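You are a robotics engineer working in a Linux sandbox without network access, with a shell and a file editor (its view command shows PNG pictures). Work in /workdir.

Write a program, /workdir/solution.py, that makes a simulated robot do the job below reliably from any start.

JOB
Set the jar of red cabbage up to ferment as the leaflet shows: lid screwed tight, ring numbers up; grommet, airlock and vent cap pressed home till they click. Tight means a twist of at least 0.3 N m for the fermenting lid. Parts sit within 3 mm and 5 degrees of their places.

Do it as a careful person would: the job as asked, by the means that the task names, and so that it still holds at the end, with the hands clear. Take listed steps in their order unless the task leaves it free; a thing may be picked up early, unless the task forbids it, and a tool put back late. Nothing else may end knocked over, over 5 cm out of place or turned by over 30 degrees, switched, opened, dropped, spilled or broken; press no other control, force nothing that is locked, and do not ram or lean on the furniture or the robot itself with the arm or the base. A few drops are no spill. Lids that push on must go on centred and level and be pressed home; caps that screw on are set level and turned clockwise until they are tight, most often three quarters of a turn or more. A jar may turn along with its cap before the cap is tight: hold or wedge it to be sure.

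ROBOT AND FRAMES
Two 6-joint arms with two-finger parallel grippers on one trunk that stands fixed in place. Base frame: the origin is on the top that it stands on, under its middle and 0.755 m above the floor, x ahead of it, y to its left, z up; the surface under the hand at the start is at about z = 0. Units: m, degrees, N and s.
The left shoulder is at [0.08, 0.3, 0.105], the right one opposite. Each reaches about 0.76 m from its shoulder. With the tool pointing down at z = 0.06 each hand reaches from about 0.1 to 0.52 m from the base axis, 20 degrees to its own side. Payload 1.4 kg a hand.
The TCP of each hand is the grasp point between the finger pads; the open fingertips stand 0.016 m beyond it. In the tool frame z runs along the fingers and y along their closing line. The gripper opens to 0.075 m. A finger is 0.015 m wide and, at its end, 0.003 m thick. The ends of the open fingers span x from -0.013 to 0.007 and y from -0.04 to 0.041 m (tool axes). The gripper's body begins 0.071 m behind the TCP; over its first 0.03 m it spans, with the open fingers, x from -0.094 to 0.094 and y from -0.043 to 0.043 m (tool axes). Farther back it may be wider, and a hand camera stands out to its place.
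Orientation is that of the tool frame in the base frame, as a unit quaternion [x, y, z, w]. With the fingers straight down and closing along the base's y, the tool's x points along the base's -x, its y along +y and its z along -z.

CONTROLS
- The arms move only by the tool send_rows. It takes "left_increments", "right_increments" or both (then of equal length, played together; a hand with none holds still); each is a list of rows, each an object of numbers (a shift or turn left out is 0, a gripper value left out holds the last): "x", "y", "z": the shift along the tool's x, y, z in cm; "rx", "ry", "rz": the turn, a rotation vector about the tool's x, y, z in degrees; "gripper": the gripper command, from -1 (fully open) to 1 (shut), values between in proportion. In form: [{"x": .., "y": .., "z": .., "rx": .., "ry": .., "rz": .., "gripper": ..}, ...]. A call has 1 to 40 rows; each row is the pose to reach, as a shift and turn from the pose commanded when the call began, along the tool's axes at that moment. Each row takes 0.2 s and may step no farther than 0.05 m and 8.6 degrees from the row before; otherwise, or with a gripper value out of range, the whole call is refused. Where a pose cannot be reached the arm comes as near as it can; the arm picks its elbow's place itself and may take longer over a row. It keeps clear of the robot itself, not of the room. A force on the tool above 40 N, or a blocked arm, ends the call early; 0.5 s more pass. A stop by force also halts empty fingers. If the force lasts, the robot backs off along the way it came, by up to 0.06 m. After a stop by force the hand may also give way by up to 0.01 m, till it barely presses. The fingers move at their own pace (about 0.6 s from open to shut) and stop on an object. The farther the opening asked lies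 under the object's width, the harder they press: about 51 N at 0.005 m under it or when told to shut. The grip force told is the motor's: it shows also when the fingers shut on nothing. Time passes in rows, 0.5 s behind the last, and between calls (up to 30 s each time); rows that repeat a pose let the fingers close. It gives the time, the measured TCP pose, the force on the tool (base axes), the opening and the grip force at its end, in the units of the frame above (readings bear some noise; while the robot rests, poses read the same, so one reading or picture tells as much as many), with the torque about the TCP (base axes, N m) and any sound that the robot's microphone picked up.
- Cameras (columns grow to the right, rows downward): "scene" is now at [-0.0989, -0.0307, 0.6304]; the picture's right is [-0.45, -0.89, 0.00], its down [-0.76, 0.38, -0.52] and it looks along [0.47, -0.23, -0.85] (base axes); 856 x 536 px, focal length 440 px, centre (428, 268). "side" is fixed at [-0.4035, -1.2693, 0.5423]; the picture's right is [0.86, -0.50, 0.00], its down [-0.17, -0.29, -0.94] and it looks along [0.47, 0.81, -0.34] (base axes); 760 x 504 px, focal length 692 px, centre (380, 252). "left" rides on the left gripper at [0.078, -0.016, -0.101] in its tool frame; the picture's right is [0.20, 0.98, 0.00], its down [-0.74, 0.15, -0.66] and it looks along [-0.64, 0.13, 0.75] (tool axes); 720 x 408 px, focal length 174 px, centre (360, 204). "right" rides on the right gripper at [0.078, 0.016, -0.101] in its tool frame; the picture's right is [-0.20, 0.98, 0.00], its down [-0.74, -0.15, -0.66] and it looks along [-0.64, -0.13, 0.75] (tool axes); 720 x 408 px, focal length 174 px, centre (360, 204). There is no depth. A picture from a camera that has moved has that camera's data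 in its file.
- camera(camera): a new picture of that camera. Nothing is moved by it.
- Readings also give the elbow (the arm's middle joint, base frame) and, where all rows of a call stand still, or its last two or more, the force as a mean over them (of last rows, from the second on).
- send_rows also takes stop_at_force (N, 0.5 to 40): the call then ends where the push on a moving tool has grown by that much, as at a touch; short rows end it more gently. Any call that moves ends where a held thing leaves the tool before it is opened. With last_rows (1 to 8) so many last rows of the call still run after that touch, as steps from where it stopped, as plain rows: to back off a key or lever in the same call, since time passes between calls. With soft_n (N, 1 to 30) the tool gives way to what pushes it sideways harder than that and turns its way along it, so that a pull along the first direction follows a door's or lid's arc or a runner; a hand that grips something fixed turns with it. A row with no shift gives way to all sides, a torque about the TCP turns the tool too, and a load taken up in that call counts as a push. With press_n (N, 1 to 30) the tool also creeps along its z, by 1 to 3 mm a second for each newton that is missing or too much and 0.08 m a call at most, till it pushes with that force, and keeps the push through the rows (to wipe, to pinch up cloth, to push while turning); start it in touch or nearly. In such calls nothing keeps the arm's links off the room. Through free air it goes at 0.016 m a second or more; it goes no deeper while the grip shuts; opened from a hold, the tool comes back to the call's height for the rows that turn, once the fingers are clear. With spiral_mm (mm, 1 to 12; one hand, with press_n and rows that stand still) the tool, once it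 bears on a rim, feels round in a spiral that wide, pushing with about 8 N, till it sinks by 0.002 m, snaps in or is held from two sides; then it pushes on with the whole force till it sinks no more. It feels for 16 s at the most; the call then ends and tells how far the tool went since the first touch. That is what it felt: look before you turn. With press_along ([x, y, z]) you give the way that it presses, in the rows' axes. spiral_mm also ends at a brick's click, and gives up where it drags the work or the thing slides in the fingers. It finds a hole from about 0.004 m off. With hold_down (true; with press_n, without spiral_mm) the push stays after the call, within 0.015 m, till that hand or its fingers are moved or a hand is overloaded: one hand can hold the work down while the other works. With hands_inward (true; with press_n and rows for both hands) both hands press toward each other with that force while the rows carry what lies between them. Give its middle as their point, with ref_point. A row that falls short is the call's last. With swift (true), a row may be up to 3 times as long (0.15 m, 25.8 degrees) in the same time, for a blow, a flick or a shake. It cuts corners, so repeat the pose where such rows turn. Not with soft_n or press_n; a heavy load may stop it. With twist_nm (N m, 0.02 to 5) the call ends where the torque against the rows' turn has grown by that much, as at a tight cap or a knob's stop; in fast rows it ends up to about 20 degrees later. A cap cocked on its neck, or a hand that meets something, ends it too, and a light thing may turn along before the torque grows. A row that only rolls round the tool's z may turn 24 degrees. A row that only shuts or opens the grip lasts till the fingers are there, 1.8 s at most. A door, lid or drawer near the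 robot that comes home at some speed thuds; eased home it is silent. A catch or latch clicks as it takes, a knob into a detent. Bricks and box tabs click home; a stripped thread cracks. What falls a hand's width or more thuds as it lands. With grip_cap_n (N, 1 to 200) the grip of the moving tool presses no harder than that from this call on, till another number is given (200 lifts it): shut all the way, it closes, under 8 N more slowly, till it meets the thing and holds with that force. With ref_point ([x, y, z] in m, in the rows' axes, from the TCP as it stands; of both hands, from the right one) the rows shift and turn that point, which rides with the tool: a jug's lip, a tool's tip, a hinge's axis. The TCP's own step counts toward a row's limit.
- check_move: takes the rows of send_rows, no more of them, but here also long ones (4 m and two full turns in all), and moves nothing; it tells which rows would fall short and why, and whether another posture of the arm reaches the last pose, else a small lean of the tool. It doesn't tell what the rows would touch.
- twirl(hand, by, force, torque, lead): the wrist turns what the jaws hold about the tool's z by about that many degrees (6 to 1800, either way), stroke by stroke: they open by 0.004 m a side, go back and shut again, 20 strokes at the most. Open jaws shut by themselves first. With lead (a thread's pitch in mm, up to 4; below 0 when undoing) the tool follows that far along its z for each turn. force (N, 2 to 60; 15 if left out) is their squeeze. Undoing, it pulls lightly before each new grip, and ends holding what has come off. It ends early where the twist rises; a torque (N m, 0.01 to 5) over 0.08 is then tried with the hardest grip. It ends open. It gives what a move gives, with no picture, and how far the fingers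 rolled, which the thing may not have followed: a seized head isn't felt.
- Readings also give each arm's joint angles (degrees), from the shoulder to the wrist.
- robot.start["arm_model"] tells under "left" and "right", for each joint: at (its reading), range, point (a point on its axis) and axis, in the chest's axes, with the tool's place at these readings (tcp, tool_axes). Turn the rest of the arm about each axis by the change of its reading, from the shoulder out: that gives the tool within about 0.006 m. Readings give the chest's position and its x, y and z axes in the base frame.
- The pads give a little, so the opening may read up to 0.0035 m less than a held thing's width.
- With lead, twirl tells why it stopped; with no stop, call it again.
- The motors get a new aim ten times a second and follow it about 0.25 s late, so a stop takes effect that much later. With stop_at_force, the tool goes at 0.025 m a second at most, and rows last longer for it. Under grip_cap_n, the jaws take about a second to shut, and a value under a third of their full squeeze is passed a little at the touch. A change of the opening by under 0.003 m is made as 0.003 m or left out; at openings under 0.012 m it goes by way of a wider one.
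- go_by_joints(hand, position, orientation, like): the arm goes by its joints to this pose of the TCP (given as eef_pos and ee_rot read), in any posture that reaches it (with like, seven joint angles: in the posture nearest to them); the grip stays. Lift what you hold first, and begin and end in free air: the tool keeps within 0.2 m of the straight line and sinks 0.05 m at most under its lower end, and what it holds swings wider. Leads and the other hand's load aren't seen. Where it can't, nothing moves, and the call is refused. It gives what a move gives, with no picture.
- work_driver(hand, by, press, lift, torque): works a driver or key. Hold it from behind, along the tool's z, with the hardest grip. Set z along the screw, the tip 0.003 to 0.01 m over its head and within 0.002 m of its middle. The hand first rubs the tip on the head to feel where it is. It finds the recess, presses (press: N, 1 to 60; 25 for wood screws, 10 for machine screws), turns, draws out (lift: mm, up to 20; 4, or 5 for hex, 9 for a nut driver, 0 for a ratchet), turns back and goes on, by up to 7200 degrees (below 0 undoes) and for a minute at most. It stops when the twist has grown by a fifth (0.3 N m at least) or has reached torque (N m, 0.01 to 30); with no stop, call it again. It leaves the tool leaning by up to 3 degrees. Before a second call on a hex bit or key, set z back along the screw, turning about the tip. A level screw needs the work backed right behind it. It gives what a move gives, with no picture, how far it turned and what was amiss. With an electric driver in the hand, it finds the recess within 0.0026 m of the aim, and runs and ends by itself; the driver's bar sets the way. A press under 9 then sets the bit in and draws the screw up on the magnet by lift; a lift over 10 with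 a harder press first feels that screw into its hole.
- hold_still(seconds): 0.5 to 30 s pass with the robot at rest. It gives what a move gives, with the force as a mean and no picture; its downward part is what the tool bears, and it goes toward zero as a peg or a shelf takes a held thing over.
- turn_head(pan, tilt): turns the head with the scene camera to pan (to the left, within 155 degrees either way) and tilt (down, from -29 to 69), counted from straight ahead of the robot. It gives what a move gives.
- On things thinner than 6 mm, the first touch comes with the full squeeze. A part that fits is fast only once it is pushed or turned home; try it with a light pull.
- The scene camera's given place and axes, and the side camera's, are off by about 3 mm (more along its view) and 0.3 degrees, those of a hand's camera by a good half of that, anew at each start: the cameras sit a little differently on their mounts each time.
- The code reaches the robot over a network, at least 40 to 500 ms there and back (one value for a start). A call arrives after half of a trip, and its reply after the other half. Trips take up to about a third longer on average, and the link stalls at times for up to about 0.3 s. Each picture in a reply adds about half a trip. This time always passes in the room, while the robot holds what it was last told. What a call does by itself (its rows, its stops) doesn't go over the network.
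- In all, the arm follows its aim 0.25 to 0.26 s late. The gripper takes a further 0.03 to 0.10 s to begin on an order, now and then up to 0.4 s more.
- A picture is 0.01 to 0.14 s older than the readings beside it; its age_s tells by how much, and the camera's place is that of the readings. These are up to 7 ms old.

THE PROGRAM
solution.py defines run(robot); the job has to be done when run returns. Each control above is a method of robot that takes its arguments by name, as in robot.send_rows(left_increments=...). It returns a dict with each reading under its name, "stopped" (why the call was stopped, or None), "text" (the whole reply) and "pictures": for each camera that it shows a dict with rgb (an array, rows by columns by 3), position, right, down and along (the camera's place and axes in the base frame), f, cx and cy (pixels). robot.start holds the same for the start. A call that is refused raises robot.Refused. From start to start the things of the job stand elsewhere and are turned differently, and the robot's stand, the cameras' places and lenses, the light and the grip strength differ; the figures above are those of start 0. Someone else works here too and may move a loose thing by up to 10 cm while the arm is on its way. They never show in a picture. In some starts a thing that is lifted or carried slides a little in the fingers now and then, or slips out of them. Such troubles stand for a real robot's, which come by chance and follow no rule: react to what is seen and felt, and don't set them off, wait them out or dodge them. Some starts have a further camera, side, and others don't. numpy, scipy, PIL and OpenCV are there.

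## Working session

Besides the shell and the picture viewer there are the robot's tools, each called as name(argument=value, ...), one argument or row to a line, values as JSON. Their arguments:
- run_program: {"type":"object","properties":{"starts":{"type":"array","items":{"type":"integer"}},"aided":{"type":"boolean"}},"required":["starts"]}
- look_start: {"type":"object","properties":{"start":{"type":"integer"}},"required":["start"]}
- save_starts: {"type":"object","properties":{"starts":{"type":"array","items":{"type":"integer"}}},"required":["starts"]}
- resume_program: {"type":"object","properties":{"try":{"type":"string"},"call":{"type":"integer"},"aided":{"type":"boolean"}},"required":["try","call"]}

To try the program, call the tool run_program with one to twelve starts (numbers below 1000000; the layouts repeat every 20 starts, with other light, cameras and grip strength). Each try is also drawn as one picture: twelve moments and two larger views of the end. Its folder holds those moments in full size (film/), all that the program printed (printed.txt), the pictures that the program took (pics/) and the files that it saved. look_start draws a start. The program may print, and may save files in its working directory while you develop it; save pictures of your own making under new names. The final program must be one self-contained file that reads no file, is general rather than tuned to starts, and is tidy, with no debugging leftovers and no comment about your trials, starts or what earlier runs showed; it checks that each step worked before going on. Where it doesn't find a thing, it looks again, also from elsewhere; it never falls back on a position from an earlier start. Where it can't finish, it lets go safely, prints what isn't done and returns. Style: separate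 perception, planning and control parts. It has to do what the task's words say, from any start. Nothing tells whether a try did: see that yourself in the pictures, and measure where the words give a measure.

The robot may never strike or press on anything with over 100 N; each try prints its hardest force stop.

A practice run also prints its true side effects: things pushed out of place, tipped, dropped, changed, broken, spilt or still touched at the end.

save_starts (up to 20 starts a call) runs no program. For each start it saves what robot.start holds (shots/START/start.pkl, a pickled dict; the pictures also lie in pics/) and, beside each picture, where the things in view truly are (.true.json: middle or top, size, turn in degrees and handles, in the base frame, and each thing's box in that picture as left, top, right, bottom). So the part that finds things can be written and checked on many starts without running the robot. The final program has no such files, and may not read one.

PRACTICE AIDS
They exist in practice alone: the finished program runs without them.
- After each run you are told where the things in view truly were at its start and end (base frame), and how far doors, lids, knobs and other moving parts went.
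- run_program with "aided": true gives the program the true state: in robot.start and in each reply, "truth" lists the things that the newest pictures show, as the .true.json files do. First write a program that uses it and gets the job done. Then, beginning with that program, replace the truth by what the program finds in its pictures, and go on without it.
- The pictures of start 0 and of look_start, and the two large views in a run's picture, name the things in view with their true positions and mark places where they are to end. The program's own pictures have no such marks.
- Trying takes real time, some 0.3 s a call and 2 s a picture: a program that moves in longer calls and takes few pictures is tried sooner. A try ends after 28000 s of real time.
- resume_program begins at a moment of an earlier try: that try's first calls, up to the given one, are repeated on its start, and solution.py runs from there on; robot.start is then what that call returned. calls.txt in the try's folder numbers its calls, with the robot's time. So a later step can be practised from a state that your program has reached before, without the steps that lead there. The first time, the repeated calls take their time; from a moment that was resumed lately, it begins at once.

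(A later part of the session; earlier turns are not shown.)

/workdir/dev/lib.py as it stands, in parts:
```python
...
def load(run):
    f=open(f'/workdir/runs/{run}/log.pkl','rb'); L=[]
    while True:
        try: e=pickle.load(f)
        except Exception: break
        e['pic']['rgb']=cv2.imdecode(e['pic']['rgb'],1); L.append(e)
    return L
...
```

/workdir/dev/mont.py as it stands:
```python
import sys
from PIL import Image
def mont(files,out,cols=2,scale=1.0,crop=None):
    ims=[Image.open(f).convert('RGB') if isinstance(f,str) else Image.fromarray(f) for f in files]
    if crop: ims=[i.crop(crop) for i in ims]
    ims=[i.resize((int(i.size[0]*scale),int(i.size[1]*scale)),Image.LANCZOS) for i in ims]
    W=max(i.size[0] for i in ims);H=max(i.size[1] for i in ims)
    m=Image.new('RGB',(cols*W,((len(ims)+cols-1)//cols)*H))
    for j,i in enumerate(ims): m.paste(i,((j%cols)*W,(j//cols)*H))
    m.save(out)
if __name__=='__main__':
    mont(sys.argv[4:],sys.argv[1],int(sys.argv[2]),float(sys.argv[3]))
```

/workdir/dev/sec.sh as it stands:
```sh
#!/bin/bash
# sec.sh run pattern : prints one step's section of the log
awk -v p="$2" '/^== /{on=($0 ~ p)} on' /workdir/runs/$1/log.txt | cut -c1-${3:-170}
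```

```bash
cd /workdir && cat src/p3_views.py src/p4_parts.py
```

```text
# ======================================================================================
# Perception: pictures and where they were taken from
# ======================================================================================

class View:
    """A picture, the world pose of its camera, and the bodies that hide things from it."""

    def __init__(self, name, picture):
        self.name = name
        self.image = picture["rgb"].astype(np.float32)
        self.size = np.array(self.image.shape[1::-1])
        self.focal = picture["f"]
        self.centre = np.array([picture["cx"], picture["cy"]]) - 0.5
        axes = np.c_[picture["right"], picture["down"], picture["along"]]
        self.told = pose(picture["position"], Rotation.from_matrix(axes).as_matrix())
        self.T = self.told
        self.blocks = []
        self.maps = {}

    @property
    def eye(self):
        return self.T[:3, 3]

    def project(self, points, T=None):
        local = apply(inverse(self.T if T is None else T), points)
        return local[..., :2] / np.maximum(local[..., 2:], 1e-3) * self.focal + self.centre

    def depth(self, points):
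        return (points - self.eye) @ self.T[:3, 2]

    def frames(self, points, border=4):
        """Which points lie in the picture."""
        at = self.project(points)
        return (self.depth(points) > 0.02) & ((at > border) & (at < self.size - 1 - border)).all(-1)

    def sees(self, points, more=()):
        """Which points lie in the picture with nothing known in front of them."""
        seen = self.frames(points)
        for block in (*self.blocks, *more):
            seen &= ~block.hides(self.eye, points)
        return seen

    @staticmethod
    def sample(image, at):
        flat = at.reshape(-1, at.shape[-2], 2).astype(np.float32)
        values = cv2.remap(image, flat, None, cv2.INTER_LINEAR, borderMode=cv2.BORDER_REPLICATE)
        return values.reshape(at.shape[:-1] + image.shape[2:])

    def greenness(self):
        """Tells board and leaflet from the wooden table, whatever the light."""
        smooth = cv2.GaussianBlur(self.image, (0, 0), 1.0) + 4
        return np.log(smooth[..., 1] / smooth[..., 0])

    def across(self, points, runs, outs):
        """Where edges appear, and the direction in the picture that leads out across them."""
        at = self.project(points)
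        normal = unit(self.project(points + 1e-4 * runs) - at)[:, ::-1] * (1, -1)
        return at, normal * np.sign(dot(self.project(points + 1e-4 * outs) - at, normal))[:, None]

    def profiles(self, image, at, normal, offsets):
        """The image along short lines across edges, each a mean of three side by side."""
        line = at[:, None] + offsets[:, None] * normal[:, None]
        run = (normal[:, ::-1] * (1, -1))[:, None]
        return sum(self.sample(image, line + k * run) for k in (-1, 0, 1)) / 3

    def slope(self, points, normal):
        """Pixels that a point moves along the normal for each metre that it moves in the world."""
        local = apply(inverse(self.T), points)
        rate = np.c_[normal, -dot(normal, local[:, :2]) / local[:, 2]] * (self.focal / local[:, 2:])
        return rate @ self.T[:3, :3].T


def peak(score, offsets, reach):
    """The best offset of each row, between samples, favouring those near zero; and its score."""
    best = (score * np.exp(-0.5 * (offsets / reach) ** 2))[:, 1:-1].argmax(1) + 1
    before, at, after = (score[np.arange(len(score)), best + k] for k in (-1, 0, 1))
    shift = np.clip((before - after) / np.minimum(before - 2 * at + after, -1e-9) / 2, -1, 1)
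    return offsets[best] + shift * (offsets[1] - offsets[0]), np.where(at >= np.maximum(before, after) * 0.9, at, 0)


def spread_along(lines, spacing):
    """Points along lines, with each one's run, outward direction and the number of its line."""
    parts = []
    for number, (a, b, out) in enumerate(lines):
        count = max(2, int(norm(b - a) / spacing))
        parts.append((a + (b - a) * np.linspace(0.04, 0.96, count)[:, None], np.tile(unit(b - a), (count, 1)),
                      np.tile(out, (count, 1)), np.full(count, number)))
    return [np.concatenate(column) for column in zip(*parts)]


def brightness_edges(view, points, runs, outs, reach):
    """Finds where it gets darker across the given edges. Gives which were found, where, and their normals."""
    if "brightness" not in view.maps:
        view.maps["brightness"] = view.image @ np.array([0, 0.6, 0.4], np.float32)
    at, normal = view.across(points, runs, outs)
    offsets = np.arange(-reach - 1, reach + 1.1, 0.5)
    level = view.profiles(view.maps["brightness"], at, normal, offsets)
    offset, fall = peak(level[:, :-2] - level[:, 2:], offsets[1:-1], reach)
    return fall > np.maximum(3, 0.05 * level.mean(1)), at + offset[:, None] * normal, normal


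def colour_edges(view, points, runs, outs, reach):
    """The same for the edges of something dull grey against any other colour."""
    at, normal = view.across(points, runs, outs)
    offsets = np.arange(-reach - 2, reach + 2.1, 0.5)
    rgb = view.profiles(view.image, at, normal, offsets)
    grey = np.exp(-np.square(np.ptp(rgb, axis=-1) / 25) - np.square(rgb.mean(-1) / 110))
    offset, change = peak(norm(rgb[:, 5:-3] - rgb[:, 3:-5]) * grey[:, :-8], offsets[4:-4], reach)
    return change > 2.5, at + offset[:, None] * normal, normal


def find_board(view):
    """The board's rough pose in the base frame, from a picture whose pose is taken as told."""
    cell, count = 5 * MM, 300
    middle = np.array([0.3, 0.0, BOARD_TOP])
    x, y = grid(*[(np.arange(count) - count / 2) * cell] * 2)
    size = np.round(2 * BOARD_HALF[::-1] / cell).astype(int)
    green, best = view.greenness(), (0.0, None)
    green = np.clip(green - np.percentile(green, 96), -0.5, 0) + 0.25

    def summed(image, grow):
        return cv2.boxFilter(image, -1, tuple(int(s) for s in size + grow), normalize=False,
                             borderType=cv2.BORDER_CONSTANT)

    for yaw in np.arange(-90, 90, 3) * DEG:
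        frame = pose(middle) @ turn(Z, yaw)
        points = apply(frame, np.c_[x, y, 0 * x]).reshape(count, count, 3)
        level = view.sample(green, view.project(points)) * view.frames(points)
        score = (summed(level, 0) - 0.8 * (summed(level, 12) - summed(level, 0))) / size.prod()
        index = np.unravel_index(score.argmax(), score.shape)
        if score[index] > best[0]:
            best = score[index], pose(points[index] * (1, 1, 0), frame[:3, :3])
    return best[1] if best[0] > 0.08 else None


def lock_on(view, cov, rng):
    """A pose near the view's own under which the board's outline roughly fits the picture."""
    points, runs, outs, _ = spread_along(board_edges(view.eye), 15 * MM)
    seen = view.sees(points)
    if seen.sum() < 10:
        return view.T
    normal = view.across(points[seen], runs[seen], outs[seen])[1]
    green, mean, spread = view.greenness(), np.zeros(6), cov * 1.5
    for width in (16, 10, 6, 4, 3):
        steps = rng.multivariate_normal(mean, spread, 400)
        tried = pose(view.eye + steps[:, :3], Rotation.from_rotvec(steps[:, 3:]).as_matrix() @ view.T[:3, :3])
        at = view.project(points[seen], tried)
        framed = ((at > 0) & (at < view.size)).all(-1)
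        smooth = cv2.GaussianBlur(green, (0, 0), width / 3)
        step = view.sample(smooth, at - width / 2 * normal) - view.sample(smooth, at + width / 2 * normal)
        score = np.where(framed, np.clip(step, -0.2, 0.5), 0.15).mean(1) - 0.002 * dot(steps, steps @ np.linalg.inv(cov))
        elite = steps[np.argsort(-score)[:30]]
        mean, spread = elite.mean(0), np.cov(elite.T) + 0.1 * spread
    return nudged(view.T, mean)


def fit_lines(view, lines_from, find_edges, spacing, guess, cov, reaches):
    """Moves the view to where known lines fall on edges of its picture. Gives the share of them
    that fit and the normal equations for a further step."""
    prior = np.linalg.inv(cov)
    for reach in reaches:
        edges = spread_along(lines_from(view.eye), spacing)
        seen = view.sees(edges[0])
        if seen.sum() < 15:
            return 0.0, None, None
        points, runs, outs, line = (column[seen] for column in edges)
        found, target, normal = find_edges(view, points, runs, outs, reach)
        variance = 0.6 ** 2 + 0.25 ** 2 * np.bincount(line)[line]
        for again in (True, True, True, False):
            misses = dot(target - view.project(points), normal)
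            slope = view.slope(points, normal)
            rows = -np.c_[slope, np.cross(points - view.eye, slope)]
            weight = found * robust_weight(misses, 0.45 * reach) / variance
            information, pull = rows.T @ (rows * weight[:, None]), rows.T @ (weight * misses)
            if again:
                view.T = nudged(view.T, np.linalg.solve(information + prior, pull + prior @ difference(guess, view.T)))
    return np.mean(found & (np.abs(misses) < 0.7)), information, pull


def localise(view, model, reading, rng):
    """Sets the view's pose from the fixed edges in it and teaches the camera's model what they show."""
    guess, cov = model.predict(reading)
    doubt = np.sqrt(np.diag(cov))
    view.T, cov = guess, cov + spread_of(2 * MM, 0.3 * DEG)
    if (doubt[3:].max() + doubt[:3].max() / 0.3) * view.focal > 4:
        view.T = lock_on(view, cov, rng)
    view.fit, information, pull = fit_lines(view, board_edges, brightness_edges, 8 * MM, guess, cov, (6, 4, 3, 2))
    if view.fit > 0.5:
        model.learn(lambda state: model.camera(reading, state), view.T, information, pull)
    view.T, view.cov = model.predict(reading)
    view.cov = 2 * view.cov + spread_of(0.4 * MM, 0.08 * DEG)


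def check_mount(view, model):
    """Teaches an arm's model how its camera is mounted, from the open fingers in the picture."""
    view, guess = copy.copy(view), model.lens()
    view.T, view.blocks = guess, []
    cov = model.first_cov[model.MOUNT, model.MOUNT] * 1.5
    share, information, pull = fit_lines(view, finger_edges, colour_edges, 1.5 * MM, guess, cov, (10, 7, 5, 3, 2))
    if share > 0.7:
        model.learn(model.mounting, view.T, information / 3, pull / 3)


def board_gain(view):
    """Gains for red, green and blue that give the board its own colour, if enough of it is seen."""
    x, y = grid(np.linspace(-1, 1, 12) * (BOARD_HALF[X] - 0.01), np.linspace(-1, 1, 30) * (BOARD_HALF[Y] - 0.01))
    points = np.c_[x, y, np.full(len(x), BOARD_TOP)]
    points = points[view.sees(points)]
    if len(points) < 30:
        return None
    colours = view.sample(view.image, view.project(points)) + 1
    level = colours.mean(1, keepdims=True)
    colour = np.median(colours / level, 0) * np.percentile(level, 65)
    return (BOARD_COLOUR / colour).astype(np.float32)


class Sight:
    """Turns pictures into views with known poses and even colours."""

    def __init__(self, arms, start_pictures):
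        self.arms = arms
        self.lenses = [View(side, start_pictures[side]) for side in SIDES]
        self.models = {}
        self.gains = {name: [] for name in (*SIDES, "scene")}
        self.rng = np.random.default_rng(0)

    def anchor(self, picture):
        """Fixes the world frame to the board in a scene picture. Tells whether that worked."""
        view = View("scene", picture)
        board = find_board(view)
        if board is None:
            return False
        model = HeadModel(inverse(board))
        model.cov *= 9
        view.T, view.blocks = model.predict(view.told)[0], [HOLDER, CABBAGE, GLASS]
        localise(view, model, view.told, self.rng)
        if view.fit < 0.5:
            return False
        board = view.told @ inverse(view.T)
        base = inverse(pose(board[:3, 3] * (1, 1, 0)) @ turn(Z, np.arctan2(board[1, 0], board[0, 0])))
        self.base = base
        self.models = {lens.name: ArmModel(self.arms[lens.name], base, lens.told) for lens in self.lenses}
        self.models["scene"] = HeadModel(base)
        return True

    def view(self, name, picture, joints, openings, things=()):
        view, model = View(name, picture), self.models[name]
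        reading = model.expect(view.told if name == "scene" else joints[name])

        def opaque():
            arms = [self.models[side].blocks(joints[side], openings[side], side != name) for side in SIDES]
            return [HOLDER, CABBAGE, *arms[0], *arms[1]]

        if name != "scene" and openings[name] > FULL_OPENING - 1 * MM:
            check_mount(view, model)
        view.blocks = [*opaque(), GLASS, *things]
        localise(view, model, reading, self.rng)
        gain = board_gain(view) if view.fit > 0.5 else None
        if gain is not None:
            self.gains[name].append(gain)
        if self.gains[name]:
            view.image = view.image * np.median(self.gains[name], 0)
        view.blocks = opaque()
        return view


# ======================================================================================
# Perception: finding and measuring the parts
# ======================================================================================

def likeness(part, rgb):
    """How much (0 to 1) colours look like the part rather than like its surroundings."""
    colours = Colour.of(rgb)
    other = np.minimum(np.minimum(*[ground.misfit(colours) for ground in GROUNDS]) + 1, 14)
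    return 1 / (1 + np.exp(np.minimum((part.colour.misfit(colours) - other) / 2, 30)))


class Edges:
    """The edges of a part that should show in a view, and where in the picture they are found."""

    def __init__(self, part, T, view, others, reach):
        self.view = view
        edges = part.shape.outline(T, view.eye)
        seen = view.sees(edges[0], others)
        points, runs, outs, self.outer = (column[seen] for column in edges)
        self.shown = seen[edges[3]].mean()
        if not self.shown:
            return
        self.local = apply(inverse(T), points)
        at, self.normal = view.across(points, runs, outs)
        self.pixel = view.depth(T[:3, 3]) / view.focal
        self.reach = max(2.0, reach / self.pixel)
        step = max(0.5, self.reach / 30)
        band = int(np.clip(2 * MM / self.pixel, 2.5, 6) / step + 1.5)
        offsets = np.arange(-np.ceil(self.reach / step) - band - 1, np.ceil(self.reach / step) + band + 1.5) * step
        rgb = view.profiles(view.image, at, self.normal, offsets)
        like = np.cumsum(likeness(part, rgb), 1)
        inside = (like[:, band - 1:-band - 1] - like[:, :-2 * band]) / (band - 1)
        outside = (like[:, 2 * band:] - like[:, band + 1:1 - band]) / (band - 1)
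        change = norm(rgb[:, 2:] - rgb[:, :-2])[:, band - 1:1 - band]
        fitting = np.where(self.outer[:, None], (0.4 + 0.6 * inside) * (1 - 0.4 * outside),
                           0.25 + 0.5 * np.maximum(inside, outside))
        self.offsets = offsets[band:-band]
        self.score = np.sqrt(change / (change + 40)) * fitting
        offset, strength = peak(np.sqrt(change) * fitting, self.offsets, 0.8 * self.reach)
        self.target = at + offset[:, None] * self.normal
        self.trust = np.clip(strength / 1.2 - 0.7, 0, 1)
        self.contrast = (inside - outside)[:, inside.shape[1] // 2]

    def rate(self, T, steps, blur):
        """How well the picture's edges would agree with the part after each of many steps from pose T."""
        shifts = steps @ self.equations(T)[1][:, :6].T
        step = self.offsets[1] - self.offsets[0]
        score = cv2.GaussianBlur(self.score.astype(np.float32), (0, 1), blur / self.pixel / step)
        index = np.clip((shifts - self.offsets[0]) / step + 0.5, 0, len(self.offsets) - 1).astype(int)
        return score[np.arange(len(score)), index].mean(1) * self.shown

    def equations(self, T):
        """Misses in pixels, and their change with the part's pose and with the camera's."""
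        points = apply(T, self.local)
        slope = self.view.slope(points, self.normal)
        rows = np.c_[slope, np.cross(points - T[:3, 3], slope), -slope, np.cross(slope, points - self.view.eye)]
        return dot(self.target - self.view.project(points), self.normal), rows


class Sighting:
    """Where a part is taken to be, and how well pictures bear that out.

    `match` is the share of its outline that has the part's colour on the inside only, `sharp` the
    share that lies on an edge of the picture, and `shown` how many whole outlines were in sight.
    `seen` is its pose with the error of one camera's pose left in, so that it cancels for that hand.
    """

    def __init__(self, part, T, cov):
        self.part, self.T, self.seen, self.cov = part, T, T, cov
        self.match = self.sharp = self.shown = 0.0

    @property
    def place(self):
        return self.T[:3, 3]

    @property
    def axis(self):
        return self.T[:3, 2]

    @property
    def solid(self):
        return Solid(self.part.shape, self.T)

    @property
    def quality(self):
        return (0.4 * self.match + 0.6 * self.sharp) * min(1.0, 0.5 + self.shown / 2)

    def judge(self, found):
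        self.edges = found  # DEV
        if found:
            weights = [edges.shown / edges.pixel for edges in found]
            fits = [edges.trust * (np.abs(edges.equations(self.T)[0]) < 0.9) for edges in found]
            self.shown = sum(edges.shown for edges in found)
            self.match = np.average([edges.contrast[edges.outer].mean() for edges in found], weights=weights)
            self.sharp = np.average([fit.mean() for fit in fits], weights=weights)


def roughly(guess, views, others=()):
    """The pose, of those that the guess allows, at which most of the part's edges show in the views."""
    rng = np.random.default_rng(0)
    found = [Edges(guess.part, guess.T, view, others, 14 * MM) for view in views]
    found = [edges for edges in found if edges.shown > 0.08]
    mean, spread, prior = np.zeros(6), guess.cov, np.linalg.inv(guess.cov)
    for blur in (1.2, 0.8, 0.5) if found else ():
        steps = rng.multivariate_normal(mean, spread, 700)
        score = sum(edges.rate(guess.T, steps, blur * MM) for edges in found) / sum(edges.shown for edges in found)
        elite = steps[np.argsort(0.002 * dot(steps, steps @ prior) - score)[:15]]
        mean, spread = elite[:8].mean(0), np.cov(elite.T) + 0.1 * spread
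    return Sighting(guess.part, nudged(guess.T, mean), guess.cov)


def fit_parts(guesses, views, others=(), reaches=(3, 2, 1.2, 1)):
    """Fits the poses of parts, and of the cameras too, to the parts' edges in the views.
    They are given as seen from the first view too."""
    sightings = [Sighting(guess.part, guess.T, guess.cov) for guess in guesses]
    cameras = [copy.copy(view) for view in views]
    unknowns, firsts = sightings + cameras, list(guesses) + list(views)
    prior = block_diag(*[np.linalg.inv(first.cov) for first in firsts])
    for reach in reaches:
        found = []
        for i, sighting in enumerate(sightings):
            rest = [other.solid for other in sightings if other is not sighting] + list(others)
            for j, camera in enumerate(cameras, len(sightings)):
                edges = Edges(sighting.part, sighting.T, camera, rest, reach * MM)
                if edges.shown > 0.08:
                    found.append((sighting, edges, np.r_[6 * i:6 * i + 6, 6 * j:6 * j + 6]))
        for _ in range(3):
            information = prior.copy()
            pull = prior @ np.concatenate([difference(first.T, now.T) for first, now in zip(firsts, unknowns)])
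            for sighting, edges, index in found:
                misses, rows = edges.equations(sighting.T)
                weight = edges.trust * robust_weight(misses, 0.6 * edges.reach) / (0.4 * edges.reach) ** 2
                information[np.ix_(index, index)] += rows.T @ (rows * weight[:, None])
                pull[index] += rows.T @ (weight * misses)
            for unknown, step in zip(unknowns, np.linalg.solve(information, pull).reshape(-1, 6)):
                unknown.T = nudged(unknown.T, step)
    cov = np.linalg.inv(information)
    for i, sighting in enumerate(sightings):
        sighting.judge([edges for owner, edges, _ in found if owner is sighting])
        sighting.cov = cov[6 * i:6 * i + 6, 6 * i:6 * i + 6]
        sighting.seen = views[0].T @ inverse(cameras[0].T) @ sighting.T
    return sightings


def ways_to_rest(part, spot):
    """Guesses at how a part rests near a spot: on the board, on the table or across the board's edge."""
    beyond = np.abs(spot[:2]) - BOARD_HALF
    outward = np.eye(3)[beyond.argmax()] * np.sign(spot)
    shape, beyond = part.shape, beyond.max()
    headings = np.arange(8) * np.pi / 4
    axes = [] if part is AIRLOCK else [UP]
    if part in (AIRLOCK, GROMMET, FLOAT):
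        axes += list(np.c_[np.cos(headings), np.sin(headings), np.zeros(8)])
    guesses = []
    for axis in axes:
        ways = [(BOARD_TOP, axis, 1)] if beyond < 12 * MM else []
        if beyond > min(shape.radius, shape.height) - 15 * MM:
            ways.append((0, axis, 1))
        if -10 * MM < beyond < shape.radius + 10 * MM and axis is UP:
            ways.append((0, UP + outward * BOARD_TOP / (shape.radius + max(beyond, 0)), 3))
        for level, leaning, doubt in ways:
            T = along_axis(spot * (1, 1, 0), leaning)
            T[2, 3] = level - apply(T, shape.corners)[:, 2].min()
            tilt = 2 * DEG * doubt if axis is UP else np.array([5, 5, 15]) * DEG
            guesses.append(Sighting(part, T, spread_of((6 * MM, 6 * MM, doubt * MM), tilt)))
    return guesses


def blobs(part, view):
    """Spots on the table where the view shows a patch of about the part's colour and size."""
    mask = (likeness(part, cv2.GaussianBlur(view.image, (0, 0), 0.8)) > 0.5).astype(np.uint8)
    mask = cv2.morphologyEx(cv2.morphologyEx(mask, cv2.MORPH_CLOSE, np.ones((3, 3))), cv2.MORPH_OPEN, np.ones((3, 3)))
    _, _, stats, centres = cv2.connectedComponentsWithStats(mask)
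    rays = np.c_[(centres[1:] - view.centre) / view.focal, np.ones(len(centres) - 1)]
    depth = (BOARD_TOP + 6 * MM - view.eye[2]) / np.minimum(rays @ view.T[2, :3], -1e-3)
    spots = view.eye + depth[:, None] * rays @ view.T[:3, :3].T
    area = stats[1:, cv2.CC_STAT_AREA] * (depth / view.focal) ** 2 / norm(rays)
    share = area / (np.pi * part.shape.radius * max(part.shape.radius, part.shape.height / 2))
    fits = (share > 0.2) & (share < 2.5) & (np.abs(spots[:, :2]) < WORK_AREA).all(1) & view.sees(spots)
    return spots[fits], np.exp(-np.log(share[fits]) ** 2)


def sharpest(views, point, count, others=()):
    """The views that show a point best, each from another direction."""
    points = point + np.r_[np.eye(3), -np.eye(3)[:2]] * 12 * MM
    worth = np.array([view.sees(points, others).mean() ** 2 * view.focal / norm(point - view.eye) * (view.fit > 0.5)
                      for view in views]) * np.linspace(0.8, 1, len(views))
    rays = np.array([view.eye - point for view in views])
    chosen = []
    while len(chosen) < count and worth.any():
        chosen.append(worth.argmax())
        worth *= np.clip(angle_between(rays, rays[chosen[-1]]) / (30 * DEG) - 0.1, 0, 1)
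    return [views[i] for i in chosen]


def examine(part, views, spot, others=()):
    """The best fit of a part that rests near a spot, whichever way it lies."""
    def best_first(sightings):
        return sorted(sightings, key=lambda sighting: -sighting.quality)

    guesses = ways_to_rest(part, spot)
    if not views:
        return guesses[0]
    tries = best_first(fit_parts([roughly(guess, views[:3], others)], views[:3], others, (3, 1.5))[0] for guess in guesses)
    tries = [fit_parts([Sighting(part, rough.T, spread_of((6 * MM, 6 * MM, doubt * MM), 2 * doubt * DEG))], views, others)[0]
             for rough in tries[:2] for doubt in (1.5, 6)]
    return best_first(tries)[0]


def search(part, views, others=()):
    """The best sighting of a part that rests anywhere in the views, or None."""
    spots, worth = (np.concatenate(column) for column in zip(*[blobs(part, view) for view in views]))
    for body in others:
        worth = worth * (body.distance(spots) > 0)
    best = None
    for _ in range(5):
        near = norm(spots[:, None] - spots) < 15 * MM
        if not worth.any() or (best and best.quality > 0.7):
            break
        group = near[(near @ worth * (worth > 0)).argmax()]
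        spot = np.average(spots[group], 0, worth[group])
        sighting = examine(part, sharpest(views, spot, 4, others), spot, others)
        worth = worth * ~group
        if sighting.quality > (best.quality if best else 0.3):
            best = sighting
    return best


def rested(sighting):
    """A guess for a closer fit: the part set down on what is under it, and level if it nearly is."""
    level = angle_between(sighting.axis, UP) < 4.5 * DEG
    T = along_axis(sighting.place, UP if level else sighting.axis)
    corners = apply(T, sighting.part.shape.corners)
    lift = (BOARD_TOP * (np.abs(corners[:, :2]) < BOARD_HALF - 2 * MM).all(1) - corners[:, 2]).max()
    if abs(lift) > 5 * MM:
        return Sighting(sighting.part, T, spread_of(4 * MM, 4 * DEG))
    T[2, 3] += lift
    return Sighting(sighting.part, T, spread_of(np.array([4, 4, 0.4 if level else 1.5]) * MM, (0.5 if level else 4) * DEG))


def look_over(known, view, earlier, others):
    """Fits a resting part anew in a fresh view, helped by earlier ones if it is still there."""
    guess = Sighting(known.part, known.T, spread_of(np.array([5, 5, 2]) * MM, 5 * DEG))
    alone = fit_parts([roughly(guess, [view], others)], [view], others)[0]
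    if alone.quality < 0.35 or norm(alone.place - known.place) > 8 * MM:
        return alone
    views = [view] + earlier
    both = fit_parts([Sighting(known.part, alone.T, guess.cov)], views, others)[0]
    return fit_parts([rested(both)], views, others)[0]


def in_hand(part, expected, view, doubt=1.0):
    """Fits a held part in a view of that hand's own camera."""
    view = copy.copy(view)
    view.cov = spread_of(0.05 * MM, 0.01 * DEG)
    guess = Sighting(part, expected, spread_of(2.5 * MM * doubt, 5 * DEG * doubt))
    return fit_parts([roughly(guess, [view])], [view])[0]
```

```bash
cd /workdir; ls runs; cat dev/lib.py; dev/sec.sh 017_start9 'ring|grommet'; nproc; free -g
```

```text
002_start4
003_start4
004_start4
005_start1
005_start3
006_start13
007_start13
008_start9
009_start0
010_start0
011_start0
012_start0
013_start0
014_start22
014_start25
014_start26
014_start27
014_start29
014_start31
014_start32
014_start36
015_start1
015_start2
015_start3
015_start7
016_start1
016_start2
016_start3
017_start1
017_start11
017_start17
017_start2
017_start3
017_start9
import glob,pickle,json,sys,time,os
exec(''.join(open(f).read() for f in sorted(glob.glob('/workdir/src/p*.py'))))
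sys.path.insert(0,'/workdir/dev')
from mont import mont
np.set_printoptions(linewidth=200,precision=3,suppress=True)
def rd(l,h): return pose(l[h+'_eef_pos'],Rotation.from_quat(l[h+'_ee_rot']).as_matrix())
def start(s): return pickle.load(open(f'/workdir/shots/{s%20}/start.pkl','rb'))
def truth0(s): return {t['name']:t for c in('side','left','right','scene') for t in json.load(open(f'/workdir/shots/{s%20}/pics/000_{c}.true.json'))['things']}
def draw(v,curves=(),scale=1,crop=None,blocks=False,gamma=1):
    im=cv2.resize((np.clip(v.image/255,0,1)**gamma*255).astype(np.uint8),None,fx=scale,fy=scale,interpolation=cv2.INTER_CUBIC)
    if blocks:
        for b in v.blocks:
            if v.depth(b.corners).min()>0.005:
                cv2.polylines(im,[cv2.convexHull(np.clip((v.project(b.corners)+.5)*scale,-1e4,1e4).astype(np.int32))],True,(0,255,255),1)
    for P,col in curves:
        P=np.asarray(P)
        if len(P)==0: continue
        uv=v.project(P[v.depth(P)>0.01]) if P.shape[1]==3 else P
        for p in (uv+0.5)*scale-0.5:
            if np.abs(p).max()<1e4: cv2.circle(im,(int(round(p[0]*16)),int(round(p[1]*16))),10,col,-1,cv2.LINE_AA,4)
    if crop is not None:
        c=(np.array(crop)*scale).astype(int); im=cv2.copyMakeBorder(im,600,600,600,600,cv2.BORDER_CONSTANT)[c[1]+600:c[3]+600,c[0]+600:c[2]+600]
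    return im
def filepic(path):
    from PIL import Image
    d=json.load(open(path[:-4]+'.json')); d['rgb']=np.array(Image.open(path).convert('RGB')); return d
def load(run):
    f=open(f'/workdir/runs/{run}/log.pkl','rb'); L=[]
    while True:
        try: e=pickle.load(f)
        except Exception: break
        e['pic']['rgb']=cv2.imdecode(e['pic']['rgb'],1); L.append(e)
    return L
def replay(run,upto=None):
    """views of a logged run, localised anew"""
    st=pickle.load(open(f'/workdir/runs/{run}/start.pkl','rb')); L=load(run)[:upto]
    arms={h:Arm(st['arm_model'][h],np.array([0,0,.105])) for h in SIDES}
    S=Sight(arms,{c:filepic(f'/workdir/runs/{run}/pics/000_{c}.png') for c in SIDES}); S.anchor(filepic(f'/workdir/runs/{run}/pics/000_scene.png')); V=[]
    for e in L:
        J={h:arms[h].joints_for(rd(e['last'],h)) for h in SIDES}
        v=S.view(e['cam'],e['pic'],J,{h:e['last'][h+'_grip_width'] for h in SIDES}); v.e=e; v.tag=e['tag']; v.run=run; V.append(v)
        v.tools={h:S.models[h].tool(J[h]) for h in SIDES}; del e['pic']
    return S,V
def tw(v,name):
    t=v.e['truth']; return np.array(t[name]['centre'])-np.r_[t['fermenting board']['centre'][:2],0]
RUNS=['014_start25','014_start32','014_start36','014_start29','014_start31','014_start22','009_start0']
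== day counter ring t=273 call 188 cpu 17
grasp right lean 25 cost 3.1
  look c191 pics [60] ring q0.02 (m0.00 s0.03 sh1.0) at [ -53.3 -166.2   16.8] tilt 4.2 | true [  21. -197.   17.] tilt 0
spot day counter ring ring q0.81 (m0.73 s0.85 sh1.0) at [  23.5 -196.1   15.7] tilt 2.0 | true [  21. -197.   17.] tilt 0
grasp right lean 25 cost 3.4
  look c194 pics [62, 60] ring q0.81 (m0.74 s0.85 sh2.0) at [  22.2 -196.4   16.9] tilt 0.5 | true [  21. -197.   17.] tilt 0
  look c197 pics [63, 62] ring q0.78 (m0.72 s0.82 sh2.0) at [  21.8 -196.3   17. ] tilt 0.5 | true [  21. -197.   17.] tilt 0
  at grasp [-1.65  0.81 -1.2  -0.28 -0.09  0.36]
  look c199 pics [64, 62, 63] ring q0.77 (m0.71 s0.81 sh3.0) at [  21.8 -196.3   17. ] tilt 0.5 | true [  21. -197.   17.] tilt 0
  at grasp [ 0.49  0.21  0.24 -0.28  0.41 -0.01]
  closed 50.3 force 22.2
  lifted c203 pics [65] ring q0.66 (m0.67 s0.71 sh0.9) at [  24.1 -195.5   70.9] tilt 0.5 | true [  23. -196.   72.] tilt 0 moved [ 0.45 -0.81  0.96 -0.58 -0.69]
  watcher left
  measure c208 pics [66, 67] ring q0.63 (m0.60 s0.65 sh1.6) at [  0.8   0.  186.6] tilt 1.6 | true [  1.   0. 187.] tilt 1 moved [-1.03  0.01  0.89  1.7   0.44]
       lid q0.76 (m0.71 s0.80 sh1.7) at [ -0.5   0.2 145.3] tilt 0.5 | true [  0.   0. 146.] tilt 0
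  offset [ 1.53 -0.23 60.74] entry 49.0 tilt 2.0
  poised [-0.14  0.39 -0.    0.05  0.23  0.17  0.  ]
  measure c213 pics [68, 69] ring q0.63 (m0.51 s0.70 sh1.5) at [ -2.4  -0.8 179.4] tilt 2.9 | true [ -2.   0. 179.] tilt 2 moved [-1.15  0.33  0.67 -1.32  2.13]
       lid q0.76 (m0.65 s0.84 sh1.6) at [ -0.2   0.4 145.8] tilt 0.4 | true [  0.   0. 146.] tilt 0
  offset [-2.   -1.47 53.09] entry 49.0 tilt 2.8
  poised [ 0.41  0.17  0.   -0.34  0.29  0.76 -0.  ]
  lowered [-0.45  0.85 47.57] [-2.1, -3.3, -1.0]
  measure c222 pics [70, 71] ring q0.66 (m0.61 s0.69 sh1.3) at [  0.6   2.3 173.8] tilt 3.2 | true [  0.   2. 173.] tilt 4 moved [ 0.76 -0.39 -0.65  0.63  0.04]
       lid q0.79 (m0.67 s0.87 sh1.6) at [  0.2   0.6 146.3] tilt 0.3 | true [  0.   0. 146.] tilt 0
  offset [ 0.42  1.49 47.01] entry 49.0 tilt 3.3
  poised [ 0.14 -0.93  0.   -0.1   0.36  0.74 -0.  ]
  lowered [ 0.63  1.51 46.05] [-1.6, -1.6, 0.5]
  measure c232 pics [72, 73] ring q0.62 (m0.57 s0.66 sh1.3) at [  1.8   1.5 173.2] tilt 6.2 | true [  0.   2. 172.] tilt 6 moved [-0.2  -0.19  0.12 -0.5   2.58]
       lid q0.77 (m0.65 s0.85 sh1.6) at [  1.1   0.6 146.5] tilt 0.4 | true [  0.   0. 146.] tilt 0
  offset [ 0.58  0.47 46.24] entry 49.0 tilt 6.4
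  down [ 0.13 -1.   40.19] [1.8, 2.1, 3.4]
  pushed 3 [ 0.25 -1.45 39.1 ] [-2.2, -2.7, -0.2] open 50.0
  pushed 5 [-0.17 -1.56 38.18] [1.2, 0.8, 5.8] open 50.0
  measure c237 pics [74, 75] ring q0.64 (m0.54 s0.70 sh1.3) at [  0.4  -0.3 166.4] tilt 1.7 | true [ -1.   0. 165.] tilt 1 moved [-0.34  0.31  0.53  0.44  1.46]
       lid q0.75 (m0.66 s0.81 sh1.6) at [  1.4   0.5 146.4] tilt 0.7 | true [  0.   0. 146.] tilt 0
  offset [-0.96 -0.86 39.43] entry 49.0 tilt 2.2
  inspect c242 pics [76, 77] ring q0.79 (m0.73 s0.82 sh1.7) at [  0.9   0.4 166.2] tilt 0.3 | true [ -1.   0. 164.] tilt 0
       lid q0.79 (m0.72 s0.84 sh1.7) at [  1.6   0.8 146.8] tilt 0.3 | true [  0.   0. 146.] tilt 0
  ended [-0.67 -0.36 38.9 ] seat 37.7 tilt 0.7
== grommet t=341 call 242 cpu 21
grasp right lean 32 cost 5.5
  look c245 pics [78, 60, 61] grommet q0.83 (m0.80 s0.85 sh3.0) at [-89.  -56.1  20.3] tilt 0.4 | true [-89. -56.  21.] tilt 0
  look c248 pics [79, 78] grommet q0.74 (m0.60 s0.83 sh2.0) at [-88.4 -55.5  20.1] tilt 4.5 | true [-89. -56.  21.] tilt 0
  at grasp [-0.73  0.41 -1.2   0.18  0.06 -0.09]
  look c250 pics [80, 78, 79] grommet q0.66 (m0.57 s0.72 sh3.0) at [-89.5 -55.7  20.5] tilt 1.0 | true [-89. -56.  21.] tilt 0
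  at grasp [ 0.45  0.23 -0.11  0.38 -2.88  0.19]
  closed 12.6 force 25.6
TROUBLE the fingers did not close on the grommet
2
               total        used        free      shared  buff/cache   available
Mem:               3           0           3           0           0           3
Swap:              0           0           0
```

```bash
cd /workdir && ls runs/017_start9 runs/017_start9/film; ls v | head -50; tail -30 runs/017_start9/calls.txt | cut -c1-200; cat runs/017_start9/printed.txt; cat dev/e7.py; python3 - <<'E'
import json
for t in json.load(open('/workdir/shots/0/pics/000_scene.true.json'))['things']: print(t)
E
```

```text
runs/017_start9:
calls.txt
film
film.png
fits.pkl
log.pkl
log.txt
ov1.jpg
ov2.jpg
ov3.jpg
ov4.jpg
ov5.jpg
pics
printed.txt
solution.py
start.pkl
state_139.2_0.2916_0.3228.pkl
state_273.0_0.2971_0.2434.pkl
state_341.0_0.2766_0.2897.pkl
state_35.0_0.2479_0.2500.pkl
state_87.6_0.2885_0.2678.pkl

runs/017_start9/film:
00_0s.png
01_28s.png
02_44s.png
03_71s.png
04_97s.png
05_125s.png
06_147s.png
07_188s.png
08_229s.png
09_267s.png
10_304s.png
11_366s.png
a.png
b.png
leaf.png
m0.png
m12.png
m16.png
m4.png
m8.png
228 327.1 s send_rows
229 328.0 s send_rows
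230 329.2 s send_rows
231 329.4 s camera
232 329.7 s camera
233 332.2 s send_rows
234 333.6 s send_rows
235 335.4 s send_rows
236 335.5 s camera
237 335.8 s camera
238 337.5 s send_rows
239 338.9 s send_rows
240 341.0 s send_rows
241 341.1 s camera
242 341.4 s camera
243 346.4 s send_rows
244 349.3 s send_rows
245 349.5 s camera
246 351.2 s send_rows
247 353.3 s send_rows
248 353.5 s camera
249 355.4 s send_rows
250 355.5 s camera
251 356.6 s send_rows
252 357.5 s send_rows
253 358.3 s send_rows
254 359.1 s send_rows
255 361.6 s send_rows
256 363.0 s send_rows
257 365.7 s send_rows
Not done: grommet (the fingers did not close on the grommet)
def run(robot):
    rig=Rig(robot); rig.sight.anchor(robot.start['pictures']['scene']); rng=np.random.default_rng(int(robot.start['left_eef_pos'][2]*1e5)); D=[]
    L,R=rig.hands['left'],rig.hands['right']
    for h in (L,R): h.jump(standing(h.model,h.side,*FIRST_POSTURE))
    def probe(h,q,kind):
        st=inverse(h.arm.forward(h.aim))@h.arm.forward(q)
        row=dict(zip(("x","y","z","rx","ry","rz"),np.r_[st[:3,3]*100,spin_vector(st[:3,:3])/DEG].tolist()))
        try: r=robot.check_move(**{h.side+'_increments':[row]})['text']
        except Exception as e: r='ERR '+str(e)
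        D.append((kind,h.side,q,rig.other(h).q,r)); _pk.dump(D,open('probe.pkl','wb'))
    _pk.dump({k:v for k,v in robot.start.items() if k!='pictures'},open('start.pkl','wb'))
    n=0
    while n<130:
        q=standing(L.model,'left',rng.uniform(-30,90),rng.uniform(.08,.26),rng.uniform(.02,.2),rng.uniform(-30,45),rng.uniform(-100,100),rng.uniform(-40,40))
        if L.arm.margin(q)>3*DEG: probe(L,q,'self'); n+=1
    n=0
    while n<50:
        q=standing(L.model,'left',rng.uniform(50,95),rng.uniform(.2,.4),rng.uniform(.05,.25),rng.uniform(0,45),rng.uniform(-100,100),rng.uniform(-40,40))
        if L.arm.margin(q)>3*DEG and -.02<L.body.gaps(q,[HEAD_POST.moved(rig.sight.base)])[0,0]<.0199: probe(L,q,'post'); n+=1
    qr=standing(R.model,'right',45,.3,.24,25); R.travel([R.q,qr]); n=0; B=R.model.blocks(R.q,R.opening)
    while n<70:
        q=standing(L.model,'left',rng.uniform(10,50),rng.uniform(.2,.4),rng.uniform(.15,.3),rng.uniform(10,55),rng.uniform(-100,100),rng.uniform(-40,40))
        if L.arm.margin(q)>3*DEG and -.03<L.body.gaps(q,B)[0,:-1].min()<.029: probe(L,q,'other'); n+=1
{'name': 'press plate', 'centre': [0.163, 0.039, 0.029], 'size': [0.07, 0.07, 0.042], 'yaw': 141.0, 'tilt': 15, 'foot_top_z': [-0.004, 0.063], 'box': [279, 342, 329, 392]}
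{'name': 'stoneware weight', 'centre': [0.359, -0.071, 0.028], 'size': [0.066, 0.066, 0.031], 'yaw': 69.0, 'tilt': 0, 'foot_top_z': [0.012, 0.043], 'box': [309, 221, 350, 257]}
{'name': 'day counter ring', 'centre': [0.288, -0.486, 0.015], 'size': [0.052, 0.052, 0.01], 'yaw': 140.0, 'tilt': 24, 'foot_top_z': [-0.005, 0.035]}
{'name': 'airlock float', 'centre': [0.201, -0.357, 0.026], 'size': [0.02, 0.02, 0.028], 'yaw': -103.0, 'tilt': 0, 'foot_top_z': [0.012, 0.04]}
{'name': 'fermenting lid', 'centre': [0.305, 0.135, 0.037], 'size': [0.091, 0.089, 0.049], 'yaw': -39.0, 'tilt': 0, 'foot_top_z': [0.012, 0.061], 'box': [179, 285, 245, 345]}
{'name': 'grommet', 'centre': [0.221, -0.143, 0.021], 'size': [0.024, 0.023, 0.017], 'yaw': 6.0, 'tilt': 0, 'foot_top_z': [0.012, 0.029], 'box': [395, 276, 410, 292]}
{'name': 'airlock', 'centre': [0.246, -0.627, 0.016], 'size': [0.032, 0.032, 0.077], 'yaw': -76.0, 'tilt': 90, 'foot_top_z': [-0.003, 0.036], 'box': [609, 155, 651, 187]}
{'name': 'vent cap', 'centre': [0.426, -0.2, 0.015], 'size': [0.04, 0.04, 0.011], 'yaw': -26.0, 'tilt': 31, 'foot_top_z': [-0.003, 0.033], 'box': [373, 180, 395, 194]}
{'name': 'jar of red cabbage', 'centre': [0.3, -0.17, 0.075], 'size': [0.088, 0.088, 0.125], 'yaw': -90.0, 'tilt': 0, 'foot_top_z': [0.012, 0.137], 'box': [362, 176, 428, 267]}
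{'name': 'fermenting board', 'centre': [0.3, -0.17, 0.019], 'size': [0.62, 0.24, 0.038], 'yaw': -90.0, 'tilt': 0, 'foot_top_z': [0.0, 0.038], 'box': [198, 146, 589, 392]}
{'name': 'candlestick', 'centre': [0.648, 0.203, 0.07], 'size': [0.09, 0.09, 0.14], 'yaw': -88.0, 'tilt': 0, 'foot_top_z': [0.0, 0.14], 'box': [78, 118, 165, 204]}
{'name': 'dinner candle', 'centre': [0.647, 0.204, 0.238], 'size': [0.241, 0.021, 0.022], 'yaw': 97.0, 'tilt': 92, 'foot_top_z': [0.117, 0.359], 'box': [0, 6, 100, 132]}
{'name': 'candlestick', 'centre': [0.685, 0.363, 0.07], 'size': [0.09, 0.09, 0.14], 'yaw': -95.0, 'tilt': 0, 'foot_top_z': [0.0, 0.14], 'box': [0, 148, 72, 221]}
{'name': 'dinner candle', 'centre': [0.684, 0.365, 0.238], 'size': [0.241, 0.021, 0.022], 'yaw': 89.0, 'tilt': 92, 'foot_top_z': [0.117, 0.359]}
{'name': 'leaflet', 'centre': [0.665, -0.1, 0.133], 'size': [0.42, 0.193, 0.265], 'yaw': -90.0, 'tilt': 0, 'foot_top_z': [0.0, 0.265], 'box': [99, 0, 405, 197]}
{'name': 'serving turntable', 'centre': [0.58, -0.618, 0.022], 'moves': 'turns', 'axis': [0.0, 0.0, 1.0], 'pivot': [0.58, -0.618, 0.016], 'now': -0.0, 'shut_open': [0.0, 360.0], 'box': [470, 40, 551, 97]}
```

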